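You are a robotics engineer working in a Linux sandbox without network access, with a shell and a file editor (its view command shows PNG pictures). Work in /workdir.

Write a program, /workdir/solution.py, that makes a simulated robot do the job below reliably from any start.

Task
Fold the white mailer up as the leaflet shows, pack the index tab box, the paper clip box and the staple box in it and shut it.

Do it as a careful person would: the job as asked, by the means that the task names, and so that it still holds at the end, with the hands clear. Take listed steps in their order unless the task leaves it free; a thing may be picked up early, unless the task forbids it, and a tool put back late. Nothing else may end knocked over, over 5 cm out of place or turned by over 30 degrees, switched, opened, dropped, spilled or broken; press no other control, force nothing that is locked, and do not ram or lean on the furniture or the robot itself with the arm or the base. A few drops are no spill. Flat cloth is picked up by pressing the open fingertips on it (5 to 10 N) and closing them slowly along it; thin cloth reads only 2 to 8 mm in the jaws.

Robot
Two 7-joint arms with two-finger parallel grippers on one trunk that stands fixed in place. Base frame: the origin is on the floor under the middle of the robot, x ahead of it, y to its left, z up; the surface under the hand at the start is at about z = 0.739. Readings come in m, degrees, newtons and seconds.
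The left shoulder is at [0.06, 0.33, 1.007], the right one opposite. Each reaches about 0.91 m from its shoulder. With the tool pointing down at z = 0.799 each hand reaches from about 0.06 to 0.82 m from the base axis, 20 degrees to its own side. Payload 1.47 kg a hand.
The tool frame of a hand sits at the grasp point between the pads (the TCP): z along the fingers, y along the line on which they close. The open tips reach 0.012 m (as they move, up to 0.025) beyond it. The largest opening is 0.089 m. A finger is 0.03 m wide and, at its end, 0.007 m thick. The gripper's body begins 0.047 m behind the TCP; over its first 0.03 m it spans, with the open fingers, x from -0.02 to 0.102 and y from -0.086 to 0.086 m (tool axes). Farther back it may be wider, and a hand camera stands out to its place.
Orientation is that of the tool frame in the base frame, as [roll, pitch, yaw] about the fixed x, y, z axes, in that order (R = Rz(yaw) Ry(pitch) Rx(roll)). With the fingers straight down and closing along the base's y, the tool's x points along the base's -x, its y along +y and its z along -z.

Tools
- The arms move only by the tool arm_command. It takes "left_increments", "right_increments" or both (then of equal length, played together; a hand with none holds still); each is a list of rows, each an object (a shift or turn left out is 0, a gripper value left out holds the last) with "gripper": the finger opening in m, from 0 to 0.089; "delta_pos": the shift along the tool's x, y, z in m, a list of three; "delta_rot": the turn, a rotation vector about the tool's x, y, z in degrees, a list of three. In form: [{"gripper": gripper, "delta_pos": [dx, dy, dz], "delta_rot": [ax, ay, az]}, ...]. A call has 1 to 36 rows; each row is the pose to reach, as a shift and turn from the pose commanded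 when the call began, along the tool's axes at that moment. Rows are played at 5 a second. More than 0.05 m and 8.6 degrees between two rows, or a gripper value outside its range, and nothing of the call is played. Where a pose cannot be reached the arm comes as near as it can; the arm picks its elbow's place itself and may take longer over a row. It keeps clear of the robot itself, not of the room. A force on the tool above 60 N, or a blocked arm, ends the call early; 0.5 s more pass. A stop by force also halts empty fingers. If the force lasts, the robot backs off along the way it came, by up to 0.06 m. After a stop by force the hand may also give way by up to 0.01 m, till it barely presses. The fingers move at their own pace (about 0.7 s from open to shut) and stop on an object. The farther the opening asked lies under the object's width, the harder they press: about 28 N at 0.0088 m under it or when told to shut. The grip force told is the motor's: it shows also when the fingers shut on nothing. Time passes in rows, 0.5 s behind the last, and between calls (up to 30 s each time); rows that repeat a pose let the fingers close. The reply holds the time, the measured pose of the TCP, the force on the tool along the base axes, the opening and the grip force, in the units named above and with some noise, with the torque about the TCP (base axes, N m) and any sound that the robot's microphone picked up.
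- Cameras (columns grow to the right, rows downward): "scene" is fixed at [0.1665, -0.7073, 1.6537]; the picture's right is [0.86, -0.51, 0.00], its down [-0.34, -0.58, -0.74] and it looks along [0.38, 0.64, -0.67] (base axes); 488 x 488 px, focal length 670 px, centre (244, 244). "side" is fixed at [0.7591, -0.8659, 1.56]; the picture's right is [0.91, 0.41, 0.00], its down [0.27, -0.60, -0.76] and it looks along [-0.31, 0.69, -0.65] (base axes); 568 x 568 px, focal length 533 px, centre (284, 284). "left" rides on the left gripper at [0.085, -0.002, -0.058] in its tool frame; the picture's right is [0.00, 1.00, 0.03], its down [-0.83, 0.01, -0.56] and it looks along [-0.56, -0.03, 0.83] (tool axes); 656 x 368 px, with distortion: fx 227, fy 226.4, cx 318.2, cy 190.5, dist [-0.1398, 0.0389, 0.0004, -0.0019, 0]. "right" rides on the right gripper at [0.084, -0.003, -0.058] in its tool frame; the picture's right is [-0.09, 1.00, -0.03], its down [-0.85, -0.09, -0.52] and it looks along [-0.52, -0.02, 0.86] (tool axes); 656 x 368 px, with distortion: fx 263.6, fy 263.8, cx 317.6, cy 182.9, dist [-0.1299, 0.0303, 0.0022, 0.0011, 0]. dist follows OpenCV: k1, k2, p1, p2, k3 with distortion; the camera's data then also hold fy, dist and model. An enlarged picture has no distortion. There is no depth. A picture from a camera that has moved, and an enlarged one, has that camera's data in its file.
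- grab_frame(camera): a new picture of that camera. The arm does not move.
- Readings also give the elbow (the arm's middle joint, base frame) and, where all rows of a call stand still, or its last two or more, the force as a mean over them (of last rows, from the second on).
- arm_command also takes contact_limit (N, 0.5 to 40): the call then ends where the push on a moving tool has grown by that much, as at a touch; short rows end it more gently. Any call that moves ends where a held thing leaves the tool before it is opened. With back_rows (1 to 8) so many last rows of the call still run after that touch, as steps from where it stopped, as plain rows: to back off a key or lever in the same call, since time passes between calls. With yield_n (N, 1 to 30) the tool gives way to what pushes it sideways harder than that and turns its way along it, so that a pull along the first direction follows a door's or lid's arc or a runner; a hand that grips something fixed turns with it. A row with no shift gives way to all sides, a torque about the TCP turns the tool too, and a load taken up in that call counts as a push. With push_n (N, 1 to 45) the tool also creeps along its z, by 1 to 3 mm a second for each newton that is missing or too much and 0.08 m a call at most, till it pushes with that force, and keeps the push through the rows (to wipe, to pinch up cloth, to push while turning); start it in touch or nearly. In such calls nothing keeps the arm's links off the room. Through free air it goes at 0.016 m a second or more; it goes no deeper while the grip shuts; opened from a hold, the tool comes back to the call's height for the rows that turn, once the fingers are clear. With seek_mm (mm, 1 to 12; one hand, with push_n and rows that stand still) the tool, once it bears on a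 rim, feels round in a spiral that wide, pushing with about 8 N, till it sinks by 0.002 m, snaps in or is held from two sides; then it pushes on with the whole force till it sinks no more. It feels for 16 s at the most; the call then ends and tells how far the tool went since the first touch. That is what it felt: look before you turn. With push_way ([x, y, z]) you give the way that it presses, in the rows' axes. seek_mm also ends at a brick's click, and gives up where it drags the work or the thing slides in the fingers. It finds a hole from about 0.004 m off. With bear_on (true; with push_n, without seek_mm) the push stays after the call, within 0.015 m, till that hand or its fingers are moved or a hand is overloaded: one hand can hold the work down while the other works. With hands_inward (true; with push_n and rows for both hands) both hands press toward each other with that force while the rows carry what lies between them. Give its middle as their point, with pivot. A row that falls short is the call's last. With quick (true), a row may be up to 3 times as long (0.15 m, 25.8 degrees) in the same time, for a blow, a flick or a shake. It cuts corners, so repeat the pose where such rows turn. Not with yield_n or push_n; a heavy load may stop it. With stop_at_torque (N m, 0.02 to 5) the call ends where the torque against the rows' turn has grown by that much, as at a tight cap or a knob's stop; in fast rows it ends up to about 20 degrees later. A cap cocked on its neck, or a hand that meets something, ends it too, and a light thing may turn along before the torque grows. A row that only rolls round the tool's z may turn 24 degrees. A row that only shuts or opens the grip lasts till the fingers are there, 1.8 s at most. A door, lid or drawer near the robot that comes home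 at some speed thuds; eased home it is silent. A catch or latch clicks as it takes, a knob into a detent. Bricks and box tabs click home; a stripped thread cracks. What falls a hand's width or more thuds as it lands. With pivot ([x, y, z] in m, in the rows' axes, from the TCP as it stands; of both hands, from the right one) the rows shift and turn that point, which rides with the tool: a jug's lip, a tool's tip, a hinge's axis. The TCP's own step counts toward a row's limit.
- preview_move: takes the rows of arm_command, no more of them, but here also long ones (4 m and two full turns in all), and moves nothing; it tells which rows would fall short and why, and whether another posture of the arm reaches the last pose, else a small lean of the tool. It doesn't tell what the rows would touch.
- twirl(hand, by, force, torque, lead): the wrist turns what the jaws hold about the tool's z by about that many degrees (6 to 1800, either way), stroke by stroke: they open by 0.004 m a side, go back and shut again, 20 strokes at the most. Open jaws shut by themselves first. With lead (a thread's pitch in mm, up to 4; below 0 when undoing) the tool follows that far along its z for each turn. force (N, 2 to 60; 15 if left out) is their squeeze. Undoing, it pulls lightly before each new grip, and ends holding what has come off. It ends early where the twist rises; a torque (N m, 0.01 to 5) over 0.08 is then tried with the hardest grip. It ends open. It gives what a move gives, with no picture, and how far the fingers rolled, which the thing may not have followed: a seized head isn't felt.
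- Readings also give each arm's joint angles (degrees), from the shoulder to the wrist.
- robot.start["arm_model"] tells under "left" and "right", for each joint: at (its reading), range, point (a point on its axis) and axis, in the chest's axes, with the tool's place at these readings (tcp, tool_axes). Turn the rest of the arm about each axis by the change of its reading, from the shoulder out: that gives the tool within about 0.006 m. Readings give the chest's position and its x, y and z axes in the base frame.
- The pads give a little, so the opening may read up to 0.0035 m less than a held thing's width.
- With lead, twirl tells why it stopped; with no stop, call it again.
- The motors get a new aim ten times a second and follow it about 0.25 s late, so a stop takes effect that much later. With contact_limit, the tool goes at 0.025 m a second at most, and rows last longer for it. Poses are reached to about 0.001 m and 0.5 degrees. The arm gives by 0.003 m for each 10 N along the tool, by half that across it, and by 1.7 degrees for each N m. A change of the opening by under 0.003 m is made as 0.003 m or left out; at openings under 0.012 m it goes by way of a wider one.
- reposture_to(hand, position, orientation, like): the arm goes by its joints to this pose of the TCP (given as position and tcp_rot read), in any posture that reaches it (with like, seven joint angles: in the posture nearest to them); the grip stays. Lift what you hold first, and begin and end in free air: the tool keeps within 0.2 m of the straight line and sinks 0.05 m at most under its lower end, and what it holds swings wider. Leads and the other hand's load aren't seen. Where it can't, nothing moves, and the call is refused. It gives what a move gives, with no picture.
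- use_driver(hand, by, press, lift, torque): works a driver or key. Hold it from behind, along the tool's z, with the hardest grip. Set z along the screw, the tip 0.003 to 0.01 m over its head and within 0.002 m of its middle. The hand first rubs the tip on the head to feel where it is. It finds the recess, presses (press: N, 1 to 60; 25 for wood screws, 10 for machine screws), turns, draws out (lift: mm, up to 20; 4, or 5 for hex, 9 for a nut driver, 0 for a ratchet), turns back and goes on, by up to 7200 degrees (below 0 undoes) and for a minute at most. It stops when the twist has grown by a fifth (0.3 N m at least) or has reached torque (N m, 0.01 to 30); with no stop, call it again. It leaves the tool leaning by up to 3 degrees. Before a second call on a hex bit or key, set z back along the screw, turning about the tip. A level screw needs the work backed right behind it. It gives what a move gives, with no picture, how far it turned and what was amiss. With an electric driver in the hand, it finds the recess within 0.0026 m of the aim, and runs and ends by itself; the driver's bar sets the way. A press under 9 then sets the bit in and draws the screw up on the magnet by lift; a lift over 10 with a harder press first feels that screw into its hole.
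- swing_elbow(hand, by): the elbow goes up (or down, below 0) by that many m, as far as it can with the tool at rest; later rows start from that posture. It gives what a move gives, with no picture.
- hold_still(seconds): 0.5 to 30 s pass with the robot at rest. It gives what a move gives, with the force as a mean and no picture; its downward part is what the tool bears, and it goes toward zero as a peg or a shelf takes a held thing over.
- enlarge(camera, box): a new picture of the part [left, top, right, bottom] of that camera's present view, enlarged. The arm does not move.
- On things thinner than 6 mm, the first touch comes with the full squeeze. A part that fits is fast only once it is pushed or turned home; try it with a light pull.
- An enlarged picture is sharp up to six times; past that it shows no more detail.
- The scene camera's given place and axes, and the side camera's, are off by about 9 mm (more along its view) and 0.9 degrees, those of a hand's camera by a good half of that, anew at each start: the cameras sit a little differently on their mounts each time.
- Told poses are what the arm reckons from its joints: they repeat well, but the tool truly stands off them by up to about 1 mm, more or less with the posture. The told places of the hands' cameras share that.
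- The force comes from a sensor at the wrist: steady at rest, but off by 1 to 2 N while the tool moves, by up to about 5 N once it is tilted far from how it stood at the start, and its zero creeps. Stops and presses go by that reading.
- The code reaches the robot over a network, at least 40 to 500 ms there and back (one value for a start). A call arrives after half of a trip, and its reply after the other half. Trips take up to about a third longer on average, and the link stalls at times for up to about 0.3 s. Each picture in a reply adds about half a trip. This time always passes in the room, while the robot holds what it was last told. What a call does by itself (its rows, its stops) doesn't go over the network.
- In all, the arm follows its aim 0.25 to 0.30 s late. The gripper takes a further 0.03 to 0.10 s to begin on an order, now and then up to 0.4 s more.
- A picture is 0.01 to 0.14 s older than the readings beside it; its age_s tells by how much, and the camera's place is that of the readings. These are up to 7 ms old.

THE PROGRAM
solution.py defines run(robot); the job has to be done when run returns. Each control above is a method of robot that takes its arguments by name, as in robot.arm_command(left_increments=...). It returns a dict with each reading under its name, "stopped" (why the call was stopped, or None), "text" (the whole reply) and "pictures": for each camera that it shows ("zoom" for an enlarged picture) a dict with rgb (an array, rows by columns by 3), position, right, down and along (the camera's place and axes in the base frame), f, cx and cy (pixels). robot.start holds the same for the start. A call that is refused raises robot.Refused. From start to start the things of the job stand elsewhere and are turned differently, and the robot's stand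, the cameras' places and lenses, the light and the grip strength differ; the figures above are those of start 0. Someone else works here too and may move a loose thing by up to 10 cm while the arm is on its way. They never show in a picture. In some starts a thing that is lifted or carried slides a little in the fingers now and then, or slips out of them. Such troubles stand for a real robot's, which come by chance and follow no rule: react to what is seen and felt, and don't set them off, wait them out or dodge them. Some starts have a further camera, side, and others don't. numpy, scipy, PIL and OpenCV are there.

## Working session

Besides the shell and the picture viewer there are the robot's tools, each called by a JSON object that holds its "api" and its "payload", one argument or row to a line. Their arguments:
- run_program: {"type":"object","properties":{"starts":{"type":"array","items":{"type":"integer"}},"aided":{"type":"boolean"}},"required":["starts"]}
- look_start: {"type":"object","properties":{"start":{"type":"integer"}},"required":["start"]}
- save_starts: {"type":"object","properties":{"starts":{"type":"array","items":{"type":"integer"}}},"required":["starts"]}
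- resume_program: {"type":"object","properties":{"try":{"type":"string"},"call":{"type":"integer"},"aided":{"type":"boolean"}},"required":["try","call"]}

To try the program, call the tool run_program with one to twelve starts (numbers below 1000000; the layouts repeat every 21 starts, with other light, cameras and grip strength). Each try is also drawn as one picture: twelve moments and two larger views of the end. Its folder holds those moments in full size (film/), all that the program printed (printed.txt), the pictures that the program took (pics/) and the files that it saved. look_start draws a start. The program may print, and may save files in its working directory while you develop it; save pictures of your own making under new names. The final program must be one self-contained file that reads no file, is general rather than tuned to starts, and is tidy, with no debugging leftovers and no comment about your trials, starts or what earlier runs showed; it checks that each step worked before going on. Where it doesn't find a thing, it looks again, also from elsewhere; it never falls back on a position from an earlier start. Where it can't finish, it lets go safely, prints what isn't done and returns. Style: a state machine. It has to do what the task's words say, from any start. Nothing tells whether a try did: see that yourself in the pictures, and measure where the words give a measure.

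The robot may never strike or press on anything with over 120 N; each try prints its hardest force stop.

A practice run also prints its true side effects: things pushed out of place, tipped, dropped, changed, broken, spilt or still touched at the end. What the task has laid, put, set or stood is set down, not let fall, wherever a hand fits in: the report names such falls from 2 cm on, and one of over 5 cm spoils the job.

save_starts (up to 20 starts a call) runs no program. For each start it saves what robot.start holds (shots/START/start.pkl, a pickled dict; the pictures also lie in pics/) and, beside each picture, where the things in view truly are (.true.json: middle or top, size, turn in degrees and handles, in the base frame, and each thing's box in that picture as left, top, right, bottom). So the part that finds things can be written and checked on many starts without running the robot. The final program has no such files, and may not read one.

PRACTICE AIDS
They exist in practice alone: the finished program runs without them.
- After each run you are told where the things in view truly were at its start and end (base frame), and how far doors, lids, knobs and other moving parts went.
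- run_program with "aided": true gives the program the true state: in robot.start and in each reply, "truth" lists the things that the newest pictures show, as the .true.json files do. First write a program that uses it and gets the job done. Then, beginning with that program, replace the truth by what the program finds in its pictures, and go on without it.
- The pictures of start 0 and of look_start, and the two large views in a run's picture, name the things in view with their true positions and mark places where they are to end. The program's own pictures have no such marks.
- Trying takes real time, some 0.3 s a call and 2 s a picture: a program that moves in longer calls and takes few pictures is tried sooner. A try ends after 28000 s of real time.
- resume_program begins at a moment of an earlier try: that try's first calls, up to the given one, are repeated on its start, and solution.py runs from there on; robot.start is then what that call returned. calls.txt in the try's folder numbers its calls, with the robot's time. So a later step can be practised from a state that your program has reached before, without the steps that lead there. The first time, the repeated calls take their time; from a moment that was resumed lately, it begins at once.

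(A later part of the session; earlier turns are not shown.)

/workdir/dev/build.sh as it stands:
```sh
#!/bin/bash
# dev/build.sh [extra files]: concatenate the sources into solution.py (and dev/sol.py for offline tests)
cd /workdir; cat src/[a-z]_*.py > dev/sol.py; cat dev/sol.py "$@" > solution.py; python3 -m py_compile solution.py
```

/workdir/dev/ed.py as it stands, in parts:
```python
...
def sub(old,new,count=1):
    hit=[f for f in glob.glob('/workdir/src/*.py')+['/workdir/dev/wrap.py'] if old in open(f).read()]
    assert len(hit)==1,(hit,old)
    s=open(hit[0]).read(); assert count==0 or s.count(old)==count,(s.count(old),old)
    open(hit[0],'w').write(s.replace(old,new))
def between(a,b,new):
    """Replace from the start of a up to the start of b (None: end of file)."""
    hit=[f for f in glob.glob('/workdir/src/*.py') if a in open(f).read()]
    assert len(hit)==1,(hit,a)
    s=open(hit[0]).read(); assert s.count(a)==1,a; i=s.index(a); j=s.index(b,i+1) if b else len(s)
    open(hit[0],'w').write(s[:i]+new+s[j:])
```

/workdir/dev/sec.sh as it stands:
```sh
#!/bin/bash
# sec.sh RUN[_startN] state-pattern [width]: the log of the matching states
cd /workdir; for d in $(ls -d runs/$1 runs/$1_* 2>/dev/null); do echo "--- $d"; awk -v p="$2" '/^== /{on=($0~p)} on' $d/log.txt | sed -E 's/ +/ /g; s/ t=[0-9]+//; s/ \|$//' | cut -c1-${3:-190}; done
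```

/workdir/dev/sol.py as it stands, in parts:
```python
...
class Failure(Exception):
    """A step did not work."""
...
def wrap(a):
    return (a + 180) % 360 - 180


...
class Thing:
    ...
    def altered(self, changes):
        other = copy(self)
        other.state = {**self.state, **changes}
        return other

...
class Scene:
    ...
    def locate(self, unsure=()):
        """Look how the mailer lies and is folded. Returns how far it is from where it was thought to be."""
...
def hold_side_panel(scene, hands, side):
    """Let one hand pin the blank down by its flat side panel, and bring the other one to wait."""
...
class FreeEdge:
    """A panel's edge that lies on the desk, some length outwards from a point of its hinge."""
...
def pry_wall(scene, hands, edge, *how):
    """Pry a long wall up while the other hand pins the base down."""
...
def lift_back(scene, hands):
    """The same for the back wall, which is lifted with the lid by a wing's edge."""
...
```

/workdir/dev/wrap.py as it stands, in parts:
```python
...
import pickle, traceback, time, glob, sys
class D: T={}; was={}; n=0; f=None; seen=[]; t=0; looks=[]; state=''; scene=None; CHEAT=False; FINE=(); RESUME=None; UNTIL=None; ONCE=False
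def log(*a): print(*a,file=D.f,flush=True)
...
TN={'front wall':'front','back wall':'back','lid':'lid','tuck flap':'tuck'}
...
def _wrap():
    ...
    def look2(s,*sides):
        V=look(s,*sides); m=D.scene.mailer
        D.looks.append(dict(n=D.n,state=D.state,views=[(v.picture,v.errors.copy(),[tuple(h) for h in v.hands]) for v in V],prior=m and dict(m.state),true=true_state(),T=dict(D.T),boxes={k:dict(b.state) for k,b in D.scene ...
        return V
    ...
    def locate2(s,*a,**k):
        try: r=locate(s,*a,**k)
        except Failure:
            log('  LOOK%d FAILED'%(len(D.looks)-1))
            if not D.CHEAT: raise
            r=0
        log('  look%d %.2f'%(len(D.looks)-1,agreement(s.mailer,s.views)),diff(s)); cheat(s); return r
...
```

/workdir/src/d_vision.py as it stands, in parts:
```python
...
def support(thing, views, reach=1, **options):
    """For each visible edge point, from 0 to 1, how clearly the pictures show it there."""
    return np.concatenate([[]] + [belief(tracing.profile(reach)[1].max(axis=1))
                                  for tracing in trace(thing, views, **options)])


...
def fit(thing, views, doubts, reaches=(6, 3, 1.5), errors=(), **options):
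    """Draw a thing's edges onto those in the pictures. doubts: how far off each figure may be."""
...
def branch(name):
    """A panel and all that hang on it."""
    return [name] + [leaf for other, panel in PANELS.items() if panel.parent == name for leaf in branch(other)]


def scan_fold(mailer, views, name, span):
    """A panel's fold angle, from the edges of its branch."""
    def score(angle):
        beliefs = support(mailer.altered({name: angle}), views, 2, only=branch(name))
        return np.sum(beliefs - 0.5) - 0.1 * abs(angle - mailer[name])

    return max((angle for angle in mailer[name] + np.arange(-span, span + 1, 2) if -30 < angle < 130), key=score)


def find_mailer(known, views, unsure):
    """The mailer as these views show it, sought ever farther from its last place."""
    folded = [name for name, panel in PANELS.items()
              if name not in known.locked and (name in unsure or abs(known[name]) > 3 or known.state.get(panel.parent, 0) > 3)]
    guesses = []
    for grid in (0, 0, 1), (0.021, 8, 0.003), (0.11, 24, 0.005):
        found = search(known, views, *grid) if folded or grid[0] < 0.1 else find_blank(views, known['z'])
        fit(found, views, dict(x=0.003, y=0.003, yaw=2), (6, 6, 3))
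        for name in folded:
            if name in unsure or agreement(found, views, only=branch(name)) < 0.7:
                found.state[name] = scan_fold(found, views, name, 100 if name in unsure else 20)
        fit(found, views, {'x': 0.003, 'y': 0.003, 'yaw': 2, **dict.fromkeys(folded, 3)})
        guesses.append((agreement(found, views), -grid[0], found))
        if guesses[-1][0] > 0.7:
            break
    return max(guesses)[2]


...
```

```bash
cd /workdir && dev/sec.sh 085_start109 'lock the first' 200
```

```text
--- runs/085_start109
== lock the first side call 246
#247 approach L(209.0 -24.9 22.7) F(-0 -0 -0) o60.0
 look34 0.82 err(-0.2 0.6 0.0) 
#250 feel_desk L(209.4 -25.0 4.7) F(0 -0 -0) o60.0
#251 feel_desk L(209.6 -25.0 3.2) F(0 -0 -0) o60.0
#252 feel_desk L(209.5 -24.9 3.1) F(0 -0 -0) o60.0
#253 feel_desk L(209.7 -24.4 2.5) F(-0 -0 0) o60.0
#254 feel_desk L(210.2 -24.8 2.5) F(-1 0 1) o60.0
#255 pry L(201.2 -25.7 2.3) F(3 0 1) o60.7/1
#256 pry L(200.7 -25.5 2.1) F(8 -0 1) o61.7/4
#257 pry L(200.6 -25.5 2.1) F(8 -1 1) o61.7/4
#258 pry L(200.5 -25.4 3.9) F(8 -1 -0) o61.7/5
#259 pry L(198.3 -25.3 18.0) F(8 -0 1) o61.7/5 | r+=6 i+=7
#260 pry L(194.8 -25.5 29.0) F(9 -0 2) o61.9/5 | r+=11 i+=12
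#261 pry L(171.3 -25.3 58.1) F(5 0 4) o61.2/3 | i+=44
#262 pry L(212.8 -25.3 60.3) F(0 -0 -1) o60.0 | r+=1 i+=18
 look35 0.83 err(-0.2 0.4 0.1) 
 check i+=19/18
#265 lift_off R(-142.7 -0.7 34.1) F(0 -0 -0)
#266 approach R(-75.8 1.2 93.9) F(0 0 0) o61.2
 look36 0.84 err(-0.0 -0.0 -0.2) w-=-4/1
#269 __init__ R(-75.8 -0.1 77.8) F(-1 -1 23) o60.0 | front=70 back=72
#270 draw R(-77.2 0.4 70.3) F(-2 1 19) o36.0 | fe-=90 be-=88 back=88
 look37 0.76 err(0.4 0.3 0.0) front=88/70 tuck=-7/0
 check front=88/70 back=89/90
#273 draw R(-79.1 0.9 74.2) F(-3 -0 18) o58.3 | fe-=86 front=79 be-=83 back=81
 look38 0.79 err(0.1 0.4 -0.1) tuck=-7/0
 check front=79/79 back=80/81
#276 raise_side L(270.2 -14.2 31.1) F(-2 -1 -0)
#277 raise_side L(94.6 -14.4 91.0) F(-0 -1 -1) | o+=86 r+=5 i+=25
 look39 0.76 err(-0.1 1.6 -0.1) 
 check o+=86/86
#280 draw R(-76.6 1.6 69.6) F(-0 -0 16) o37.9 | fe-=93 be-=89
 look40 0.75 err(0.5 1.2 -0.1) front=89/79 back=87/80 be-=82/89
 check front=89/79 back=87/80
#283 fold_rim L(70.1 -14.6 69.1) F(-1 -1 4) | yaw=86 o+=89 r+=76 i+=31
#284 fold_rim L(68.8 -14.7 63.2) F(-1 1 8) | r+=95 i+=26
#285 fold_rim L(78.9 -13.8 48.7) F(-2 -1 0) o73.2/1 | o+=82 r+=81 i+=32
#286 roll_side L(81.1 -16.1 25.9) F(-0 -0 8) o25.2/2 | y=-10 front=90 o+=90 r+=99 i+=60
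#287 roll_side L(79.3 -11.3 9.1) F(-1 -1 1) o34.3/1
#288 roll_side L(89.0 -11.9 9.0) F(0 2 2) o9.6/28 | fe-=95 r+=71 i+=109
#289 roll_side L(89.3 -12.0 8.8) F(-0 -0 0) o13.2 | r+=78 i+=101
#290 roll_side L(81.6 -11.1 82.6) F(0 -0 -0) o50.4
 look41 0.76 err(0.8 0.7 -0.0) back=89/80 tuck=-10/0 fe+=77/90 be+=100/90
#293 lock_side L(87.9 -11.9 71.3) F(-0 -0 0)
#294 lock_side L(86.6 -11.6 67.8) F(-0 2 30) heard: click, click | r+=94 i+=86
#295 lock_side L(87.8 -11.5 85.0) F(-0 -0 -0)
#296 lift_off R(-75.5 3.7 98.9) F(0 -0 1) o40.3 | x=531 y=-7 yaw=84 fe-=93 lid=8
#297 fold_first_side R(-134.2 3.3 99.0) F(0 -0 0) o40.3
```

```bash
cd /workdir && cat dev/ed.py && cat > /tmp/e.py <<'E'
from ed import *
between('src/d_vision.py','def scan_fold','def find_mailer','''def scan_fold(mailer, views, name, span):
    """The mailer with one panel at the angle where the edges of its branch show best."""
    def score(guess, reach):
        return np.sum(support(guess, views, reach, only=branch(name)) - 0.55) - 0.1 * abs(guess[name] - mailer[name])

    guesses = [mailer.altered({name: angle}) for angle in mailer[name] + np.arange(-span, span + 1, 2) if -30 < angle < 130]
    scores = np.array([score(guess, 2) for guess in guesses])
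    peaks = [guesses[i] for i in np.argsort(-scores) if scores[i] == scores[max(i - 4, 0):i + 5].max()][:3]
    for guess in peaks:
        fit(guess, views, {part: 4 for part in branch(name) if part not in mailer.locked}, (6, 2), only=branch(name))
    return max(peaks, key=lambda guess: score(guess, 1))[name]


''')
sub('src/d_vision.py','"""The mailer with one panel at the angle where the edges of its branch show best."""','"""A panel\'s fold angle, from the edges of its branch."""')
sub('dev/wrap.py',"T=dict(D.T),boxes","T=dict(D.T),fresh=[TN[k] for k in D.seen if k in TN],unsure=D.un,locked=m and set(m.locked),boxes")
sub('dev/wrap.py',"        try: r=locate(s,*a,**k)\n","        D.un=list(a[0]) if a else []\n        try: r=locate(s,*a,**k)\n")
sub('dev/wrap.py',"class D: T={};","class D: un=[]; T={};")
E
dev/py /tmp/e.py; dev/build.sh; time dev/py dev/bench.py check 084 085 | grep -v 'lock the'
```

```text
import glob
def sub(old,new,count=1):
    hit=[f for f in glob.glob('/workdir/src/*.py')+['/workdir/dev/wrap.py'] if old in open(f).read()]
    assert len(hit)==1,(hit,old)
    s=open(hit[0]).read(); assert count==0 or s.count(old)==count,(s.count(old),old)
    open(hit[0],'w').write(s.replace(old,new))
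def between(a,b,new):
    """Replace from the start of a up to the start of b (None: end of file)."""
    hit=[f for f in glob.glob('/workdir/src/*.py') if a in open(f).read()]
    assert len(hit)==1,(hit,a)
    s=open(hit[0]).read(); assert s.count(a)==1,a; i=s.index(a); j=s.index(b,i+1) if b else len(s)
    open(hit[0],'w').write(s[:i]+new+s[j:])
084_start107 27 fold the front wall 0.72 xy=3.3
084_start107 30 fold the front wall 0.74 front=125/73(78)
085_start107 26 fold the front wall 0.71 front=128/77(78)
146 looks 26 bad; cpu 1.54Traceback (most recent call last):
  File "/tmp/e.py", line 2, in <module>
    between('src/d_vision.py','def scan_fold','def find_mailer','''def scan_fold(mailer, views, name, span):
    ~~~~~~~^^^^^^^^^^^^^^^^^^^^^^^^^^^^^^^^^^^^^^^^^^^^^^^^^^^^^^^^^^^^^^^^^^^^^^^^^^^^^^^^^^^^^^^^^^^^^^^^^
        """The mailer with one panel at the angle where the edges of its branch show best."""
        ^^^^^^^^^^^^^^^^^^^^^^^^^^^^^^^^^^^^^^^^^^^^^^^^^^^^^^^^^^^^^^^^^^^^^^^^^^^^^^^^^^^^^
    ...<10 lines>...
    
    
    ''')
    ^^^^
TypeError: between() takes 3 positional arguments but 4 were given

real	2m24.099s
user	4m2.567s
sys	0m4.135s
```

```bash
cd /workdir && dev/sec.sh 085_start110 'lift the back' 170 | grep -v -E 'feel_desk|unwind|turn_hands'; for s in 107 109 112 117; do dev/sec.sh 085_start$s 'lift the back|fold the back' 170 | grep -E -- '---|pry |sweep_wall.*=|check'; done
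```

```text
--- runs/085_start110
== lift the back wall call 181
#182 approach R(-93.1 178.2 27.6) F(-0 0 0) o80.0
 look23 0.92 err(-1.5 1.2 0.4) 
#191 pry R(-92.1 170.4 1.4) F(0 7 2) o81.2/3
#192 pry R(-91.8 170.1 1.2) F(-0 12 2) o82.4/6
#193 pry R(-91.9 170.2 1.1) F(-1 10 2) o82.0/6
#194 pry R(-92.0 170.4 6.5) F(-2 7 -0) o81.2/4
#195 pry R(-92.3 165.2 37.4) F(-2 8 0) o81.6/4 | back=8 lid=9
#196 pry R(-93.3 155.5 62.0) F(-2 9 2) o81.6/5 | back=14 w-=2 lid=15
#197 pry R(-96.5 101.8 123.3) F(-0 1 0) o80.0 | back=-0 lid=3
#198 pry R(-92.8 181.2 95.2) F(-0 1 0) o80.0
#199 pry_wall R(-92.9 178.0 100.3) F(-0 1 0) o80.0
#200 approach R(-146.6 -0.3 26.0) F(-1 0 1)
 look24 0.84 err(0.7 -0.2 -0.4) 
#203 hold_down R(-146.6 0.2 6.1) F(-1 0 3)
#204 bear_down R(-146.7 0.3 6.1) F(0 2 42)
#205 lift_off L(-2.4 31.5 30.7) F(-0 0 0)
#206 hold_side_panel L(208.6 -71.4 119.8) F(0 0 -0)
 look25 0.88 err(-0.1 -0.1 -0.2) 
 CHECK FAILED the panel back stands at 0 degrees
!! FAILURE lift the back wall : the panel back stands at 0 degrees
#209 let_go L(258.9 -72.4 199.8) F(-0 0 0)
#210 let_go R(-194.5 0.0 84.9) F(-1 1 0)
#211 rise R(-194.2 -0.1 162.9) F(-1 1 0)
#217 study L(209.5 -70.4 120.3) F(0 0 0) R(-209.8 -68.9 119.9) F(-1 0 0)
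 look26 0.91 err(-0.8 -0.5 -0.2) 
== lift the back wall call 219
#220 rise L(210.4 -70.2 162.3) F(0 1 0) R(-208.9 -70.4 163.3) F(-1 1 0)
#226 approach L(-0.5 30.3 25.3) F(0 -0 0) R(-93.4 176.8 81.7) F(-1 1 0) o79.6
 look27 0.92 err(-0.2 0.1 -0.1) 
#229 hold_down L(-0.0 29.9 5.2) F(0 -0 1)
#230 bear_down L(-0.3 30.4 4.2) F(-1 1 41)
#231 approach R(-93.2 178.2 27.5) F(-0 1 0) o80.0
 look28 0.91 err(-0.8 0.7 0.0) 
#239 pry R(-92.6 170.4 1.5) F(-1 6 1) o81.2/4
#240 pry R(-92.2 169.9 1.7) F(-3 11 2) o82.0/6
#241 pry R(-92.2 169.9 1.7) F(-3 11 1) o82.0/6
#242 pry R(-92.6 170.8 6.0) F(-1 2 -0) o80.0/1 stopped in row 2 (right hand): the held thing left the tool | w-=1 lid=6
#243 pry R(-92.3 169.7 7.1) F(-3 9 0) o81.6/5
#244 pry R(-92.4 163.3 39.3) F(-4 6 1) o81.2/4 | back=7 lid=15
#245 pry R(-92.9 152.6 63.3) F(-3 7 2) o81.2/4 | back=13 w-=2 lid=22
#246 pry R(-97.0 101.0 122.6) F(-0 3 0) o80.0 | back=39 lid=28
#247 pry R(-92.1 179.0 94.5) F(-0 1 -0) o79.6 | back=12 lid=10
#248 pry_wall R(-93.7 176.5 101.4) F(-1 1 0) o79.6
#249 approach R(-145.7 -0.9 26.7) F(-1 1 1)
 look29 0.83 err(-0.1 0.1 -0.2) 
#252 hold_down R(-145.5 0.6 6.0) F(0 -0 2)
#253 bear_down R(-145.9 0.6 6.0) F(2 3 43)
#254 lift_off L(-1.9 30.6 29.8) F(0 0 -0)
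#255 hold_side_panel L(210.1 -69.8 120.3) F(0 -0 0)
 look30 0.88 err(-0.2 -0.2 -0.1) 
 check back=13/12
--- runs/085_start107
#165 pry R(-93.2 169.8 2.2) F(-0 5 1) o81.2/3
#166 pry R(-92.9 167.1 1.8) F(-3 6 1) o81.6/4 | y=-8
#167 pry R(-92.8 166.7 1.7) F(-3 7 2) o81.6/4
#168 pry R(-93.1 166.4 6.4) F(-2 6 0) o81.2/4
#169 pry R(-93.7 161.1 37.4) F(-3 7 1) o81.6/4 | x=538 w-=2 lid=8 back=8
#170 pry R(-94.3 151.0 61.6) F(-2 8 2) o82.0/4 | lid=14 back=14
#171 pry R(-97.9 101.2 120.7) F(-2 3 2) o81.2/2 | w-=4 lid=29 back=35
#172 pry R(-92.8 176.9 94.3) F(-0 -1 0) o79.9 | w-=1 lid=9 back=9
 check back=14/9
#191 sweep_wall R(20.2 18.0 37.3) F(-1 3 11) | be+=-4 lid=11 back=138 be-=-2
#192 sweep_wall R(20.3 15.1 33.9) F(1 4 21) | be+=-9 back=142 be-=-8
#193 sweep_wall R(113.7 111.6 126.1) F(-0 0 0) | be+=-1 back=75
 check back=77/75 lid=7/10
--- runs/085_start109
#171 pry R(-91.3 171.0 1.7) F(0 5 2) o81.1/4
#172 pry R(-91.9 169.1 1.6) F(-2 8 0) o81.6/4
#173 pry R(-91.9 169.0 1.6) F(-2 8 0) o81.6/5
#174 pry R(-92.2 168.8 5.6) F(-2 7 -1) o81.1/4 | x=534
#175 pry R(-92.6 163.5 37.9) F(-2 7 0) o81.6/4 | lid=8 w-=2 back=8
#176 pry R(-93.3 154.1 62.2) F(-2 9 2) o82.1/5 | lid=15 w-=3 back=14
#177 pry R(-96.9 103.1 121.8) F(0 3 2) o80.9/2 | lid=31 back=34
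#178 pry R(-92.0 179.5 94.9) F(0 -0 -1) o79.9 | lid=10 w-=1 back=9
 check back=14/9
#197 sweep_wall R(21.8 17.3 36.9) F(1 3 10) | be-=-4 lid=12 back=139 be+=-5
#198 sweep_wall R(21.7 13.1 31.5) F(5 2 18) | be-=-18 back=146 be+=-18
#199 sweep_wall R(114.7 110.7 125.2) F(0 -1 -1) | back=78 be+=-6
 check back=81/78 lid=8/11
--- runs/085_start112
#173 pry R(-92.5 170.5 1.3) F(-0 5 3) o81.9/3
#174 pry R(-92.1 169.8 1.2) F(0 10 1) o82.9/5
#175 pry R(-92.2 169.9 1.3) F(-1 8 2) o82.6/5
#176 pry R(-92.6 170.1 5.0) F(1 8 0) o81.9/4
#177 pry R(-92.9 165.1 37.0) F(-1 8 1) o82.6/4 | lid=9 w-=2 back=8
#178 pry R(-93.3 155.6 62.4) F(1 8 2) o82.6/4 | lid=15 back=14
#179 pry R(-97.3 104.2 122.2) F(0 3 2) o81.3/2 | lid=29 w-=4 back=36
#180 pry R(-92.9 180.2 93.9) F(0 -0 0) o80.0 | lid=9 w-=1 back=10
 check back=10/10
#199 sweep_wall R(21.0 18.9 35.9) F(1 4 9) | lid=11 back=139 be-=-3 be+=-4
#200 sweep_wall R(21.2 14.2 30.1) F(4 1 19) | back=146 be-=-19 be+=-19
#201 sweep_wall R(114.1 111.0 126.4) F(1 0 -0) | back=78 be+=-6
 check back=80/78 lid=7/10
--- runs/085_start117
#211 pry R(-92.2 170.9 1.5) F(0 6 2) o81.5/4
#212 pry R(-92.6 169.9 1.3) F(-2 12 5) o80.8/8
#213 pry R(-92.7 169.7 1.5) F(-3 7 2) o81.2/4
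#214 pry R(-92.8 169.7 5.7) F(-1 8 -1) o80.8/4
#215 pry R(-93.1 164.8 37.4) F(-3 8 1) o80.8/4 | w-=2 back=8 lid=8
#216 pry R(-93.3 155.4 62.6) F(-2 8 2) o81.2/4 | w-=4 back=14 lid=14
#217 pry R(-97.3 104.2 123.3) F(-0 3 2) o79.9/2 | back=36 lid=28
#218 pry R(-92.7 182.4 94.9) F(0 -1 -0) o79.2 | w-=1 back=10 lid=9
 check back=14/10
#237 sweep_wall R(21.2 18.3 36.8) F(0 3 8) | be-=-4 be+=-4 back=139 lid=10
#238 sweep_wall R(20.8 14.0 30.0) F(3 1 18) | be-=-22 be+=-22 back=147
#239 sweep_wall R(113.2 110.3 124.5) F(-0 -0 -0) | be+=-9 back=78
 check back=80/78 lid=7/10
```

```bash
cd /workdir && sed -i "s#between('src/d_vision.py',#between(#; s#sub('src/d_vision.py',#sub(#; s#sub('dev/wrap.py',#sub(#" /tmp/e.py && cat >> /tmp/e.py <<'E'
sub("radius = self.length * (1 - 0.014 * min(angle / 30, 1) ** 2) - 0.00017 * force","radius = self.length - 0.001 * min(angle / 30, 1) ** 2 - 0.00017 * force")
between('def lift_back','def sweep_wall','''def lift_back(scene, hands):
    """The same for the back wall, which is lifted with the lid by a wing's edge."""
    def lifted():
        return scene.mailer['back'] + 0.58 * scene.mailer['lid'] > 7

    if lifted():
        return
    pry_wall(scene, hands, FreeEdge(scene.mailer, (-0.104, 0.054), Y, 0.155, 196, 0.08, 3), 7.5, 54, -0.36)
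    scene.mailer.state.update(back=12, lid=6)
    hold_side_panel(scene, hands, -1)
    scene.locate(('back', 'lid'))
    if not lifted():
        raise Failure('it has slipped off the finger')


''')
sub("keys = [(angle, 0.112, 0.018, 25, 10) for angle in (12, 18, 26, 35, 45, 55, 65, 77, 89, 101)]","keys = [(angle, 0.112, min(angle / 700, 0.018), 25, 10) for angle in (9, 17, 26, 35, 45, 55, 65, 77, 89, 101)]")
sub("{'back': (78, 66, 100), 'lid': (6, -10, 30)}","{'back': (78, 62, 100), 'lid': (8, -10, 30)}")
sub("{'front': (78, 66, 100)}","{'front': (78, 62, 100)}")
sub("(wall + ' ear', side): -10 for","(wall + ' ear', side): -6 for")
E
dev/py /tmp/e.py; dev/build.sh; time dev/py dev/bench.py check 084 085 | grep -v 'lock the first'
```

```text
084_start107 27 fold the front wall 0.73 xy=3.1
084_start121 39 lock the other side 0.86 back=88/76(89)
085_start109 44 lock the other side 0.75 back=88/80(89) xy=2.6
085_start110 51 lock the other side 0.81 back=88/82(89)
146 looks 24 bad; cpu 1.67
real	2m30.392s
user	4m21.977s
sys	0m3.761s
```

```bash
cd /workdir && cat src/g_pack.py src/h_lid.py
```

```text
# ---------------------------------------------------------------- the small boxes

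CARRY = 0.035                           # how far a box is lifted on its way over the desk
GRIP = -0.001                           # the opening less the width of a held box
PACK_LEAN = 6                           # keeps the wrist off the open lid
CAMERA_BLOCK = ((0.02, -0.025, -0.13), (0.125, 0.025, -0.04))


class Grasp(namedtuple('Grasp', 'side camera lean tilt offset')):
    """A way to take a box: the camera's bearing from its length, the wrist's lean towards the
    camera and its tilt across, and the fingers' offset towards the camera."""

    def width(self, box):
        return box.size[0 if self.camera % 180 else 1]

    def pose(self, box, spare=0, lift=0):
        turn = rot(UP, self.camera)
        R = turn @ rot(X, self.tilt) @ hand_axes(0, self.lean, 0)
        z = (0.002 if self.tilt else 0.0045) + FINGER[0] * abs(R[2, 0]) + (self.width(box) / 2 + 0.012) * abs(R[2, 1])
        pose = box.pose(turn @ X * self.offset + UP * (z + lift), R, self.width(box))
        return pose._replace(g=min(pose.g + spare, WIDEST))


PACKING_GRASPS = [Grasp(side, camera, PACK_LEAN, 0, 0.012) for side, camera in product(SIDES, (0, 180))]
ALL_GRASPS = [Grasp(side, camera, lean, tilt, offset * np.sign(lean)) for side, camera, lean, tilt, offset in product(
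    SIDES, (0, 90, 180, 270), (20, 10, 0, -10, -20, -30, -40, -50, -56), (0, -8, 8), (-0.008, 0.012))]


def best_grasp(scene, hands, box, grasps):
    """The easiest of these grasps that is within reach and clear of the other things, or None."""
    others = [scene.mailer] + [other for other in scene.boxes.values() if other.name != box.name]
    points = np.concatenate([thing.edges()[0] for thing in others])
    points = points[points[:, 2] > scene.mailer['z'] + 0.005]
    costs = {}
    for grasp in grasps:
        arm, pose = hands[grasp.side], grasp.pose(box, 0.022)
        if not arm.reaches(pose) or grasp.width(box) > 0.076:
            continue
        local = (points - pose.p) @ pose.R
        if not any(((local > low) & (local < high)).all(axis=1).any() for low, high in [*hand_blocks(pose.g), CAMERA_BLOCK]):
            stretch, roll = arm.strain(pose)
            room = scene.plan.read(scene.margin, pose.p + np.array([X * 0.11, Y * 0.08, Y * -0.08]) @ pose.R.T).min()
            costs[grasp] = (abs(grasp.lean) / 30 + abs(grasp.tilt) / 4 + grasp.camera % 180 / 120 + roll / 150
                            + 5 * abs(stretch - 0.3) + 15 * abs(grasp.offset) + 30 * max(0, 0.04 - room))
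    return min(costs, key=costs.get, default=None)


def work_zone(scene):
    """For each cell of the plan, its distance from the room that the mailer and the hands need."""
    mailer = scene.mailer
    if mailer['back'] > 45:
        return scene.plan.distance_to([mailer.to_base([(x, y, 0) for x, y in product((-0.2, 0.2), (-0.1, 0.3))])])
    way = way_to_work_place(scene)
    level_hand = way[-1].to_base([(x, y, 0) for x, y in product((-0.33, 0), (-0.05, 0.05))])
    return scene.plan.distance_to([level_hand] + [blank.outline() for blank in way])


def parking_place(scene, hands, box, grasp):
    """The box on the nearest free patch of desk from where it can be packed later."""
    plan, arm = scene.plan, hands[grasp.side]
    apart = plan.distance_to(other.outline() for other in scene.boxes.values() if other.name != box.name)
    radius = norm(box.size[:2]) / 2
    lack = (np.maximum(radius + 0.048 - work_zone(scene), 0) + np.maximum(radius + 0.055 - apart, 0)
            + np.maximum(radius + 0.03 - scene.margin, 0) * 2)[::2, ::2].ravel()
    places = plan.points[::2, ::2].reshape(-1, 3)
    for place in places[np.argsort(norm(places - box.origin) + 30 * lack)]:
        turn = bearing(place - arm.shoulder) - bearing(box.origin - arm.shoulder)
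        parked = box.altered(dict(zip('xyz', place), yaw=box['yaw'] + turn))
        out = min(norm((place - hands[side].shoulder)[:2]) for side in SIDES)
        if 0.3 < out < 0.65 and arm.reaches(grasp.pose(parked)):
            return parked
    raise Failure('there is no room to put the %s aside' % box.name)


def rest(side):
    return Pose(np.array([0.38, side * 0.42, 1.0]), hand_axes(0), 0)


def round_tray(scene, side, point, pose):
    """A pose at the tray's front corner, if the way to or from a point beside the tray calls for it."""
    x, y, _ = scene.mailer.to_own(point)
    if scene.mailer['back'] < 45 or y < -0.15:
        return []
    return [pose._replace(p=np.r_[scene.mailer.to_base([np.sign(x) * 0.27, -0.16, 0])[:2], pose.p[2]])]


def hover_over(scene, hands, name, grasps):
    """Bring a hand over a box, looking again till the box keeps its place. Returns the grasp."""
    grasp = None
    for _ in range(5):
        box = scene.boxes[name]
        last, grasp = grasp, grasp and best_grasp(scene, hands, box, [grasp]) or best_grasp(scene, hands, box, grasps)
        if not grasp:
            return None
        if grasp != last:
            scene.rise()
            hands.fly({-grasp.side: [rest(-grasp.side)]})
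            hands.unwind(grasp.side, hands[grasp.side].drawn_in(grasp.pose(box, 0.022, scene.headroom() - box['z'])))
        hands.fly({grasp.side: [grasp.pose(box, 0.022, 0.05)]})
        if scene.locate_box(name, hands.look(grasp.side)):
            found = scene.boxes[name]
            found.state['yaw'] = box['yaw'] + wrap(2 * (found['yaw'] - box['yaw'])) / 2
            if norm(found.to_base(X / 20) - box.to_base(X / 20)) < 0.008:
                return grasp
        else:
            scene.rise()
            grasp = None
            if not any(scene.locate_box(name, views) for views in scene.look_round()):
                break
    raise Failure('the %s was not found' % name)


def pick_up(scene, hands, name, grasp):
    """Take a box. The jaws close in small steps, for a firm grip would crush it."""
    arm, box = hands[grasp.side], scene.boxes[name]
    hands.fly({grasp.side: [grasp.pose(box, 0.022, 0.022)]})
    if hands.go(grasp.side, grasp.pose(box, 0.022), step=0.005, contact_limit=6):
        raise Failure('a finger met something on its way down')
    if scene.locate_box(name, hands.look(grasp.side)) and norm(scene.boxes[name].origin - box.origin) > 0.008:
        raise Failure('the %s has been moved' % name)
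    box.state['scale'] = max(box['scale'], scene.boxes[name]['scale'])
    scene.boxes[name] = box
    for spare in np.arange(0.0033, -0.006, -0.0003):
        touched = arm.squeeze > 0.7
        hands.go(grasp.side, *(grasp.pose(box, spare + more) for more in (0.004, 0, 0)))
        if touched and arm.squeeze > 1.4:
            break
    else:
        raise Failure('the fingers missed the %s' % name)
    box.state['scale'] *= (arm.aim.g - GRIP) / grasp.width(box)
    hands.go(grasp.side, grasp.pose(box, GRIP, CARRY), step=0.015, carrying=True)


def set_down(hands, box, grasp):
    """Lower the box till it bears on what is under it, and open the fingers."""
    arm = hands[grasp.side]
    hands.go(grasp.side, grasp.pose(box, GRIP, 0.007), step=0.015, carrying=True)
    hands.go(grasp.side, grasp.pose(box, GRIP, -0.005), step=0.0015, carrying=True, contact_limit=3)
    hands.go(grasp.side, arm.shifted(0, grasp.width(box) + 0.01))


def park(scene, hands, name):
    grasp = hover_over(scene, hands, name, ALL_GRASPS)
    if not grasp:
        raise Failure('the %s is out of reach' % name)
    parked = parking_place(scene, hands, scene.boxes[name], grasp)
    pick_up(scene, hands, name, grasp)
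    hands.go(grasp.side, grasp.pose(parked, GRIP, CARRY), carrying=True)
    set_down(hands, parked, grasp)
    scene.boxes[name] = parked
    hands.fly({grasp.side: [grasp.pose(parked, 0.01, 0.06)]})
    if not scene.locate_box(name, hands.look(grasp.side)):
        raise Failure('the %s is not where it was put' % name)


def make_room(scene, hands):
    """Move the boxes that lie where the blank or the hands have to go, or too far off to be packed."""
    for _ in range(6):
        zone = work_zone(scene)
        in_the_way = [box for box in scene.boxes.values() if scene.plan.read(zone, box.outline()).min() < 0.025
                      or not best_grasp(scene, hands, box, PACKING_GRASPS)]
        if not in_the_way:
            return scene.rise()
        park(scene, hands, max(in_the_way, key=lambda box: bool(best_grasp(scene, hands, box, ALL_GRASPS))).name)
    raise Failure('a box stays in the way')


def pack(scene, hands, name):
    """Stack a box in the middle of the tray, with its length from front to back."""
    mailer = scene.mailer
    grasp = hover_over(scene, hands, name, PACKING_GRASPS)
    if not grasp:
        park(scene, hands, name)
        grasp = hover_over(scene, hands, name, PACKING_GRASPS)
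    if not grasp:
        raise Failure('the %s cannot be taken from above' % name)
    box, side = scene.boxes[name], grasp.side
    floor = BOARD + sum(other['height'] * other['scale'] for other in scene.packed)
    back = min(0.05 - box.size[0] / 2, 0.006)          # the tuck flap needs a gap at the front

    def at(y, z):
        return box.altered(dict(zip('xyz', mailer.to_base([0, y, z])), yaw=mailer['yaw'] - 90 - grasp.camera))

    pick_up(scene, hands, name, grasp)
    before_tray = grasp.pose(at(-0.13, CARRY), GRIP)
    hands.go(side, *round_tray(scene, side, box.origin, before_tray), before_tray,
             *(grasp.pose(at(y, 0.078), GRIP) for y in (-0.12, -0.03)), carrying=True)
    scene.locate()
    held = at(-0.03, 0.078)
    seen = held.altered({})
    fit(seen, scene.views[SIDES.index(side):][:1], dict(x=0.004, y=0.004), (16, 8, 3), behind=mailer)
    grasp = grasp._replace(offset=grasp.offset + mailer.to_own(seen.origin)[1] + 0.03)
    hands.go(side, grasp.pose(at(-0.001, 0.074), GRIP), step=0.01, carrying=True)
    if hands.go(side, grasp.pose(at(0, 0.055), GRIP), grasp.pose(at(back, floor + 0.007), GRIP),
                step=0.005, carrying=True, contact_limit=8):
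        raise Failure('the %s caught on the tray' % name)
    placed = at(back, floor)
    set_down(hands, placed, grasp)
    hands.fly({side: [grasp.pose(at(y, z), 0.01) for y, z in ((back, floor + 0.02), (-0.005, 0.075), (-0.02, 0.11))]})
    scene.locate()
    scene.boxes[name] = placed
    if not scene.locate_box(name, scene.views):
        raise Failure('the %s is not seen in the tray' % name)
    scene.packed.append(scene.boxes[name])
    hands.fly({side: [grasp.pose(at(-0.1, 0.16), 0.01)]})


# ---------------------------------------------------------------- the lid

def on_lid(lid, x, along, under=0):
    """A point by the lid, which leans forward by this angle."""
    return (0, 0.055, 0.067) + rot(X, lid) @ (x, -under, along)


def on_tuck(lid, tuck, x, along, over=0):
    return on_lid(lid, x, 0.1038 + along * cos(tuck) + over * sin(tuck), along * sin(tuck) - over * cos(tuck))


def wing_pose(mailer, side, lid, wing, g, up=0, out=0):
    point = on_lid(lid, 0.0825 + 0.036 * cos(wing) + out, 0.066 + up, 0.036 * sin(wing))
    return mailer.pose(point, rot(X, lid) @ hand_axes(-wing), g, side=side)


def saddle(mailer, lid, tuck, on=0.055, out=0.042, gap=0, x=0.01):
    """Open jaws astride the tuck flap's crease: one fingertip on the lid, the other on the flap."""
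    a, b = on_lid(lid, x, on, -BOARD / 2), on_tuck(lid, tuck, x, out, BOARD / 2)
    R = rot(X, bearing(((b - a)[2], (a - b)[1])) - 90) @ hand_axes(0)
    return mailer.pose((a + b) / 2 - R[:, 2] * gap, R, min(norm(b - a), WIDEST))


def fold_wings(scene, hands):
    """Pinch both wings, turn them in and lead them into the tray with the lid half shut."""
    mailer = scene.mailer

    def both(*keys):
        return {side: [wing_pose(mailer, side, *key) for key in keys] for side in SIDES}

    scene.turn_hands({side: mailer.pose([0.2, -0.08, 0], hand_axes(-90), side=side) for side in SIDES})
    scene.approach(lambda: {side: [scene.ready(side)] for side in SIDES})
    lid = mailer['lid'] + mailer['back'] - 90
    hands.fly({side: [mailer.pose([0.15, -0.03, 0.19], hand_axes(-60), 0.04, side=side),
                      wing_pose(mailer, side, lid, 0, 0.04, 0.045)] for side in SIDES})
    hands.play(both((lid, 0, 0.04, 0.02), (lid, 0, 0.04), (lid, 0, 0), (lid, 0, 0)))
    hands.play(both(*((lid, wing, 0) for wing in np.linspace(8, 97, 12))))
    hands.play(both(*((angle, 97, 0) for angle in np.linspace(lid, 43, 8))))
    mailer.state.update({'lid': 42, ('wing', 1): 90, ('wing', -1): 90})


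def tuck_in(scene, hands):
    """Fold the tuck flap and lead it in behind the front wall. One hand is on the lid throughout."""
    mailer, lid = scene.mailer, 42

    def off_wing(side):
        hands.go(side, *(wing_pose(mailer, side, lid, 92, *key)
                         for key in ((0,), (0.016,), (0.016, 0.035), (0.016, 0.04, 0.08))))

    def pinch(tuck, g, x=0.058):
        return mailer.pose(on_tuck(lid, tuck, x, 0.034), rot(X, lid + tuck) @ hand_axes(180, 90, 0), g, side=-1)

    def on_wall(gap, out=0):
        return fingertip(mailer, [0.0925 + out, -0.015, 0.068 + gap], UP, hand_axes(-90, 50, 0), -1)

    off_wing(-1)
    hands.fly({-1: [pinch(0, 0.05, 0.16), pinch(0, 0.05, 0.1)]})
    scene.locate()
    hands.go(-1, pinch(0, 0.05), pinch(0, 0), pinch(0, 0))
    off_wing(1)
    hands.fly({1: [mailer.pose([0.17, -0.02, 0.18], hand_axes(-45)), saddle(mailer, lid, 0, 0.055, 0.036, 0.04, 0.08),
                   saddle(mailer, lid, 0, 0.055, 0.036, 0.015)]})
    hands.go(1, saddle(mailer, lid, 0, 0.055, 0.036))
    angles = np.linspace(8, 80, 11)
    hands.play({1: [saddle(mailer, lid, tuck - 8, 0.055, 0.036) for tuck in angles], -1: [pinch(tuck, 0) for tuck in angles]})
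    hands.go(1, saddle(mailer, lid, 80))
    hands.go(-1, pinch(80, 0.014))
    hands.go(-1, pinch(80, 0.014, 0.1))
    hands.fly({-1: [on_wall(0.03, 0.03)._replace(g=0.014), on_wall(0.012, 0.004)]})
    mailer.state['tuck'] = 78
    scene.locate()
    hands.go(-1, on_wall(0.002))
    hands.go(-1, hands[-1].shifted(hands[-1].give(-UP * 20) - UP * 0.002), step=0.005)
    hands.go(1, *(saddle(mailer, *key) for key in ((44, 88), (46, 96), (48, 104), (50, 111))))
    mailer.state.update(lid=50, tuck=110)
    scene.locate()
    hands.go(1, *(saddle(mailer, *key) for key in (
        (54, 112, 0.057), (58, 112, 0.059, 0.04), (62, 111, 0.06, 0.037), (67, 107, 0.06, 0.032))))
    hands.go(1, saddle(mailer, 67, 95, 0.058, 0.032), saddle(mailer, 67, 95, 0.058, 0.032, 0.04))
    mailer.state.update(lid=62, tuck=100)
    scene.locate()


def press_lid(scene, hands):
    mailer = scene.mailer

    def finger(lid, gap, x=0):
        return fingertip(mailer, on_lid(lid, x, 0.085, -BOARD / 2 - gap), rot(X, lid) @ Y, hand_axes(0))

    hands.fly({1: [finger(60, gap) for gap in (0.03, 0.025, 0.02)]})
    hands.go(1, *(finger(lid, -0.002) for lid in range(60, 91, 5)))
    hands.go(1, finger(90, -0.009), step=0.002)
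    hands.go(1, finger(90, 0), finger(90, 0.05, 0.05))
    hands.lift_off(-1)
    hands.fly({side: [scene.ready(side)] for side in SIDES})
    mailer.state.update(tuck=90)
    scene.check({'lid': (90, 87, 100)})
```

```bash
cd /workdir && dev/sec.sh 084_start121 'pack the staple|wings|tuck|press' 150 | grep -v -E 'unwind|turn_hands|rise' 
```

```text
--- runs/084_start121
== pack the staple box call 430
#432 hover_over L(420.9 63.9 230.3) F(0 -0 -0)
#435 hover_over R(-383.0 -256.0 58.5) F(-2 -1 -1) o57.2
 box51 stapl True 0.98 701 -381 745 err(-0.1 -0.1) -0.1 size -1.3 -0.5 0.0
#437 pick_up R(-383.2 -256.3 30.7) F(-2 -1 -1) o57.2
#438 pick_up R(-383.3 -257.1 9.2) F(-1 -0 -0) o57.2
 box52 stapl True 0.97 701 -381 745 err(-0.2 -0.1) -0.0 size -1.3 -0.5 0.0
#440 pick_up R(-383.3 -256.9 6.5) F(-1 -1 -0) o39.3
#441 pick_up R(-383.3 -256.9 6.6) F(-1 -1 -1) o38.7
#442 pick_up R(-383.3 -256.9 6.5) F(-1 -0 -1) o38.0
#443 pick_up R(-383.3 -256.9 6.6) F(-1 -0 -0) o38.4
#444 pick_up R(-383.3 -256.9 6.5) F(-1 -1 -0) o37.6
#445 pick_up R(-383.3 -256.9 6.5) F(-1 -1 -0) o37.6
#446 pick_up R(-383.3 -256.9 6.4) F(-1 -1 -0) o36.8
#447 pick_up R(-383.3 -256.9 6.4) F(-1 -0 -1) o36.8
#448 pick_up R(-383.3 -256.9 6.4) F(-1 -0 -1) o36.4
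#449 pick_up R(-383.3 -256.9 6.4) F(-1 -1 -0) o36.4
#450 pick_up R(-383.3 -256.9 6.3) F(-1 -0 -1) o36.0/1
#451 pick_up R(-383.3 -256.9 6.2) F(-1 -1 -1) o36.0/3
#452 pick_up R(-383.3 -256.8 41.5) F(-1 -0 -1) o36.0/3 | sta(701 -382 789 y-169 t0)
#453 pack R(-0.1 -42.6 83.1) F(-1 0 -1) o36.0/2 | sta(481 0 830 y-179 t0)
 look53 0.81 err(-0.3 -0.2 0.2) 
#456 pack R(0.2 -12.2 79.4) F(-1 -0 -1) o36.0/2 | sta(451 -1 827 y-180 t0)
#457 pack R(0.5 -4.8 49.1) F(-1 0 -1) o36.0/2 | sta(444 -1 797 y-180 t0)
#458 set_down R(0.2 -5.0 49.3) F(-1 -0 -1) o36.0/2
#459 set_down R(0.4 -5.5 43.2) F(-1 -0 -0) o36.0/2 stopped in row 7 (right hand): TOUCH | sta(444 -1 791 y-180 t0)
#460 set_down R(0.3 -5.7 44.4) F(-1 -0 -0) o46.8
#461 pack R(-0.6 -30.6 117.2) F(-0 -0 -1) o46.8
 look54 0.81 err(-0.8 -0.4 0.3) 
 box54 stapl True 0.98 443 -1 781 err(-1.2 -0.3) 0.2 size -0.7 -0.2 0.0
#464 pack R(-0.7 -111.0 166.8) F(-1 0 -1) o46.8
== fold the wings call 464
#471 approach L(209.3 -69.3 119.6) F(0 -0 -1) R(-209.9 -69.5 120.1) F(-1 1 0)
 look55 0.86 err(-2.1 0.4 0.8) 
#474 fold_wings L(118.6 45.5 177.3) F(0 -0 -0) o40.0 R(-118.5 45.8 177.1) F(-1 0 -1) o40.0
#475 fold_wings L(118.3 49.3 132.7) F(1 -0 -0) o2.9/25 R(-118.7 48.7 132.8) F(-2 -0 -0) o2.9/25 | x=449 w-=-1 ind(446 -1 757 y1 t0)
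#476 fold_wings L(78.2 13.3 129.0) F(2 -0 -0) o2.9/25 R(-78.1 13.3 129.4) F(-3 -0 0) o2.9/25 | w+=97 w-=97 pap(444 -2 774 y1 t0) sta(442 -2 791 y-179 
#477 fold_wings L(78.2 -15.6 91.3) F(1 0 0) o2.9/25 R(-78.4 -16.2 90.5) F(-3 -1 0) o2.9/25 | x=446 lid=42 ind(443 -2 757 y1 t0)
== tuck the flap in call 477
#478 off_wing R(-160.5 -42.5 121.3) F(-2 -1 -0) o16.0 | w-=88
#479 tuck_in R(-99.4 -37.3 169.3) F(-2 1 1) o50.1
 look56 0.77 err(-1.1 0.6 1.0) 
#482 tuck_in R(-57.4 -37.8 169.1) F(-1 -0 1) o3.2/25 | pap(442 -3 774 y0 t0)
#483 off_wing L(161.4 -42.3 121.8) F(0 -0 -0) o16.0 | w+=88 lid=40
#484 tuck_in L(9.9 2.8 151.2) F(0 -1 -0) o84.8 | back=91
#485 tuck_in L(10.4 -9.2 141.3) F(0 -0 -0) o84.8
#486 tuck_in L(9.8 -13.7 120.5) F(0 -0 -0) o70.9 R(-57.7 -43.5 126.2) F(-1 1 1) o3.2/25 | x=442 tuck=78 ind(439 -3 758 y0 t1) pap(440 -3 775 y1 t1) st
#487 tuck_in L(10.0 -16.1 117.8) F(1 1 4) o71.2/2 | lid=42
#488 tuck_in R(-57.6 -43.3 126.1) F(-1 1 1) o14.0 | tuck=74 pap(439 -4 774 y1 t0)
#489 tuck_in R(-99.8 -43.3 126.1) F(-1 1 2) o14.0
#490 tuck_in R(-93.0 -15.2 84.3) F(-1 1 0) | x=440 lid=44 tuck=72 ind(437 -3 757 y0 t0) sta(437 -3 791 y-180 t0)
 look57 0.70 err(-1.2 0.9 -0.6) w-=96/88
#493 tuck_in R(-88.5 -14.8 74.3) F(-1 0 0) | tuck=71 pap(437 -3 774 y1 t0)
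#494 tuck_in R(-88.4 -14.0 70.1) F(1 1 16) | x=438
#495 tuck_in L(11.7 -13.7 100.6) F(4 -3 3) o54.9/2 | lid=51 tuck=112
 look58 0.75 err(-0.3 0.5 -0.1) tuck=107/112 w-=111/88
#498 tuck_in L(10.4 -23.0 87.4) F(3 -2 6) o50.1/5 | lid=61 sta(435 -3 791 y-179 t0)
#499 tuck_in L(9.9 -34.1 123.7) F(0 -0 -1) o56.0 | tuck=106
 look59 0.79 err(-0.9 0.7 -0.0) tuck=102/106 w-=120/88
== press the lid home call 501
#502 press_lid L(0.2 -2.2 128.3) F(0 -0 -0)
#503 press_lid L(0.4 -29.2 67.8) F(1 1 3) | lid=90 tuck=90
#504 press_lid L(0.1 -29.6 65.7) F(4 5 12) | tuck=88
#505 press_lid L(50.0 -29.8 119.2) F(0 -0 -0)
#506 lift_off R(-89.5 -14.0 99.6) F(-2 -0 -0)
#507 press_lid L(210.5 -69.7 120.3) F(0 -1 -1) R(-210.2 -70.6 119.9) F(-1 0 -0)
 look60 0.88 err(-0.2 -0.1 -0.5) w-=120/89
 check lid=93 err(-0.2 -0.1 -0.5) w-=120/89
```

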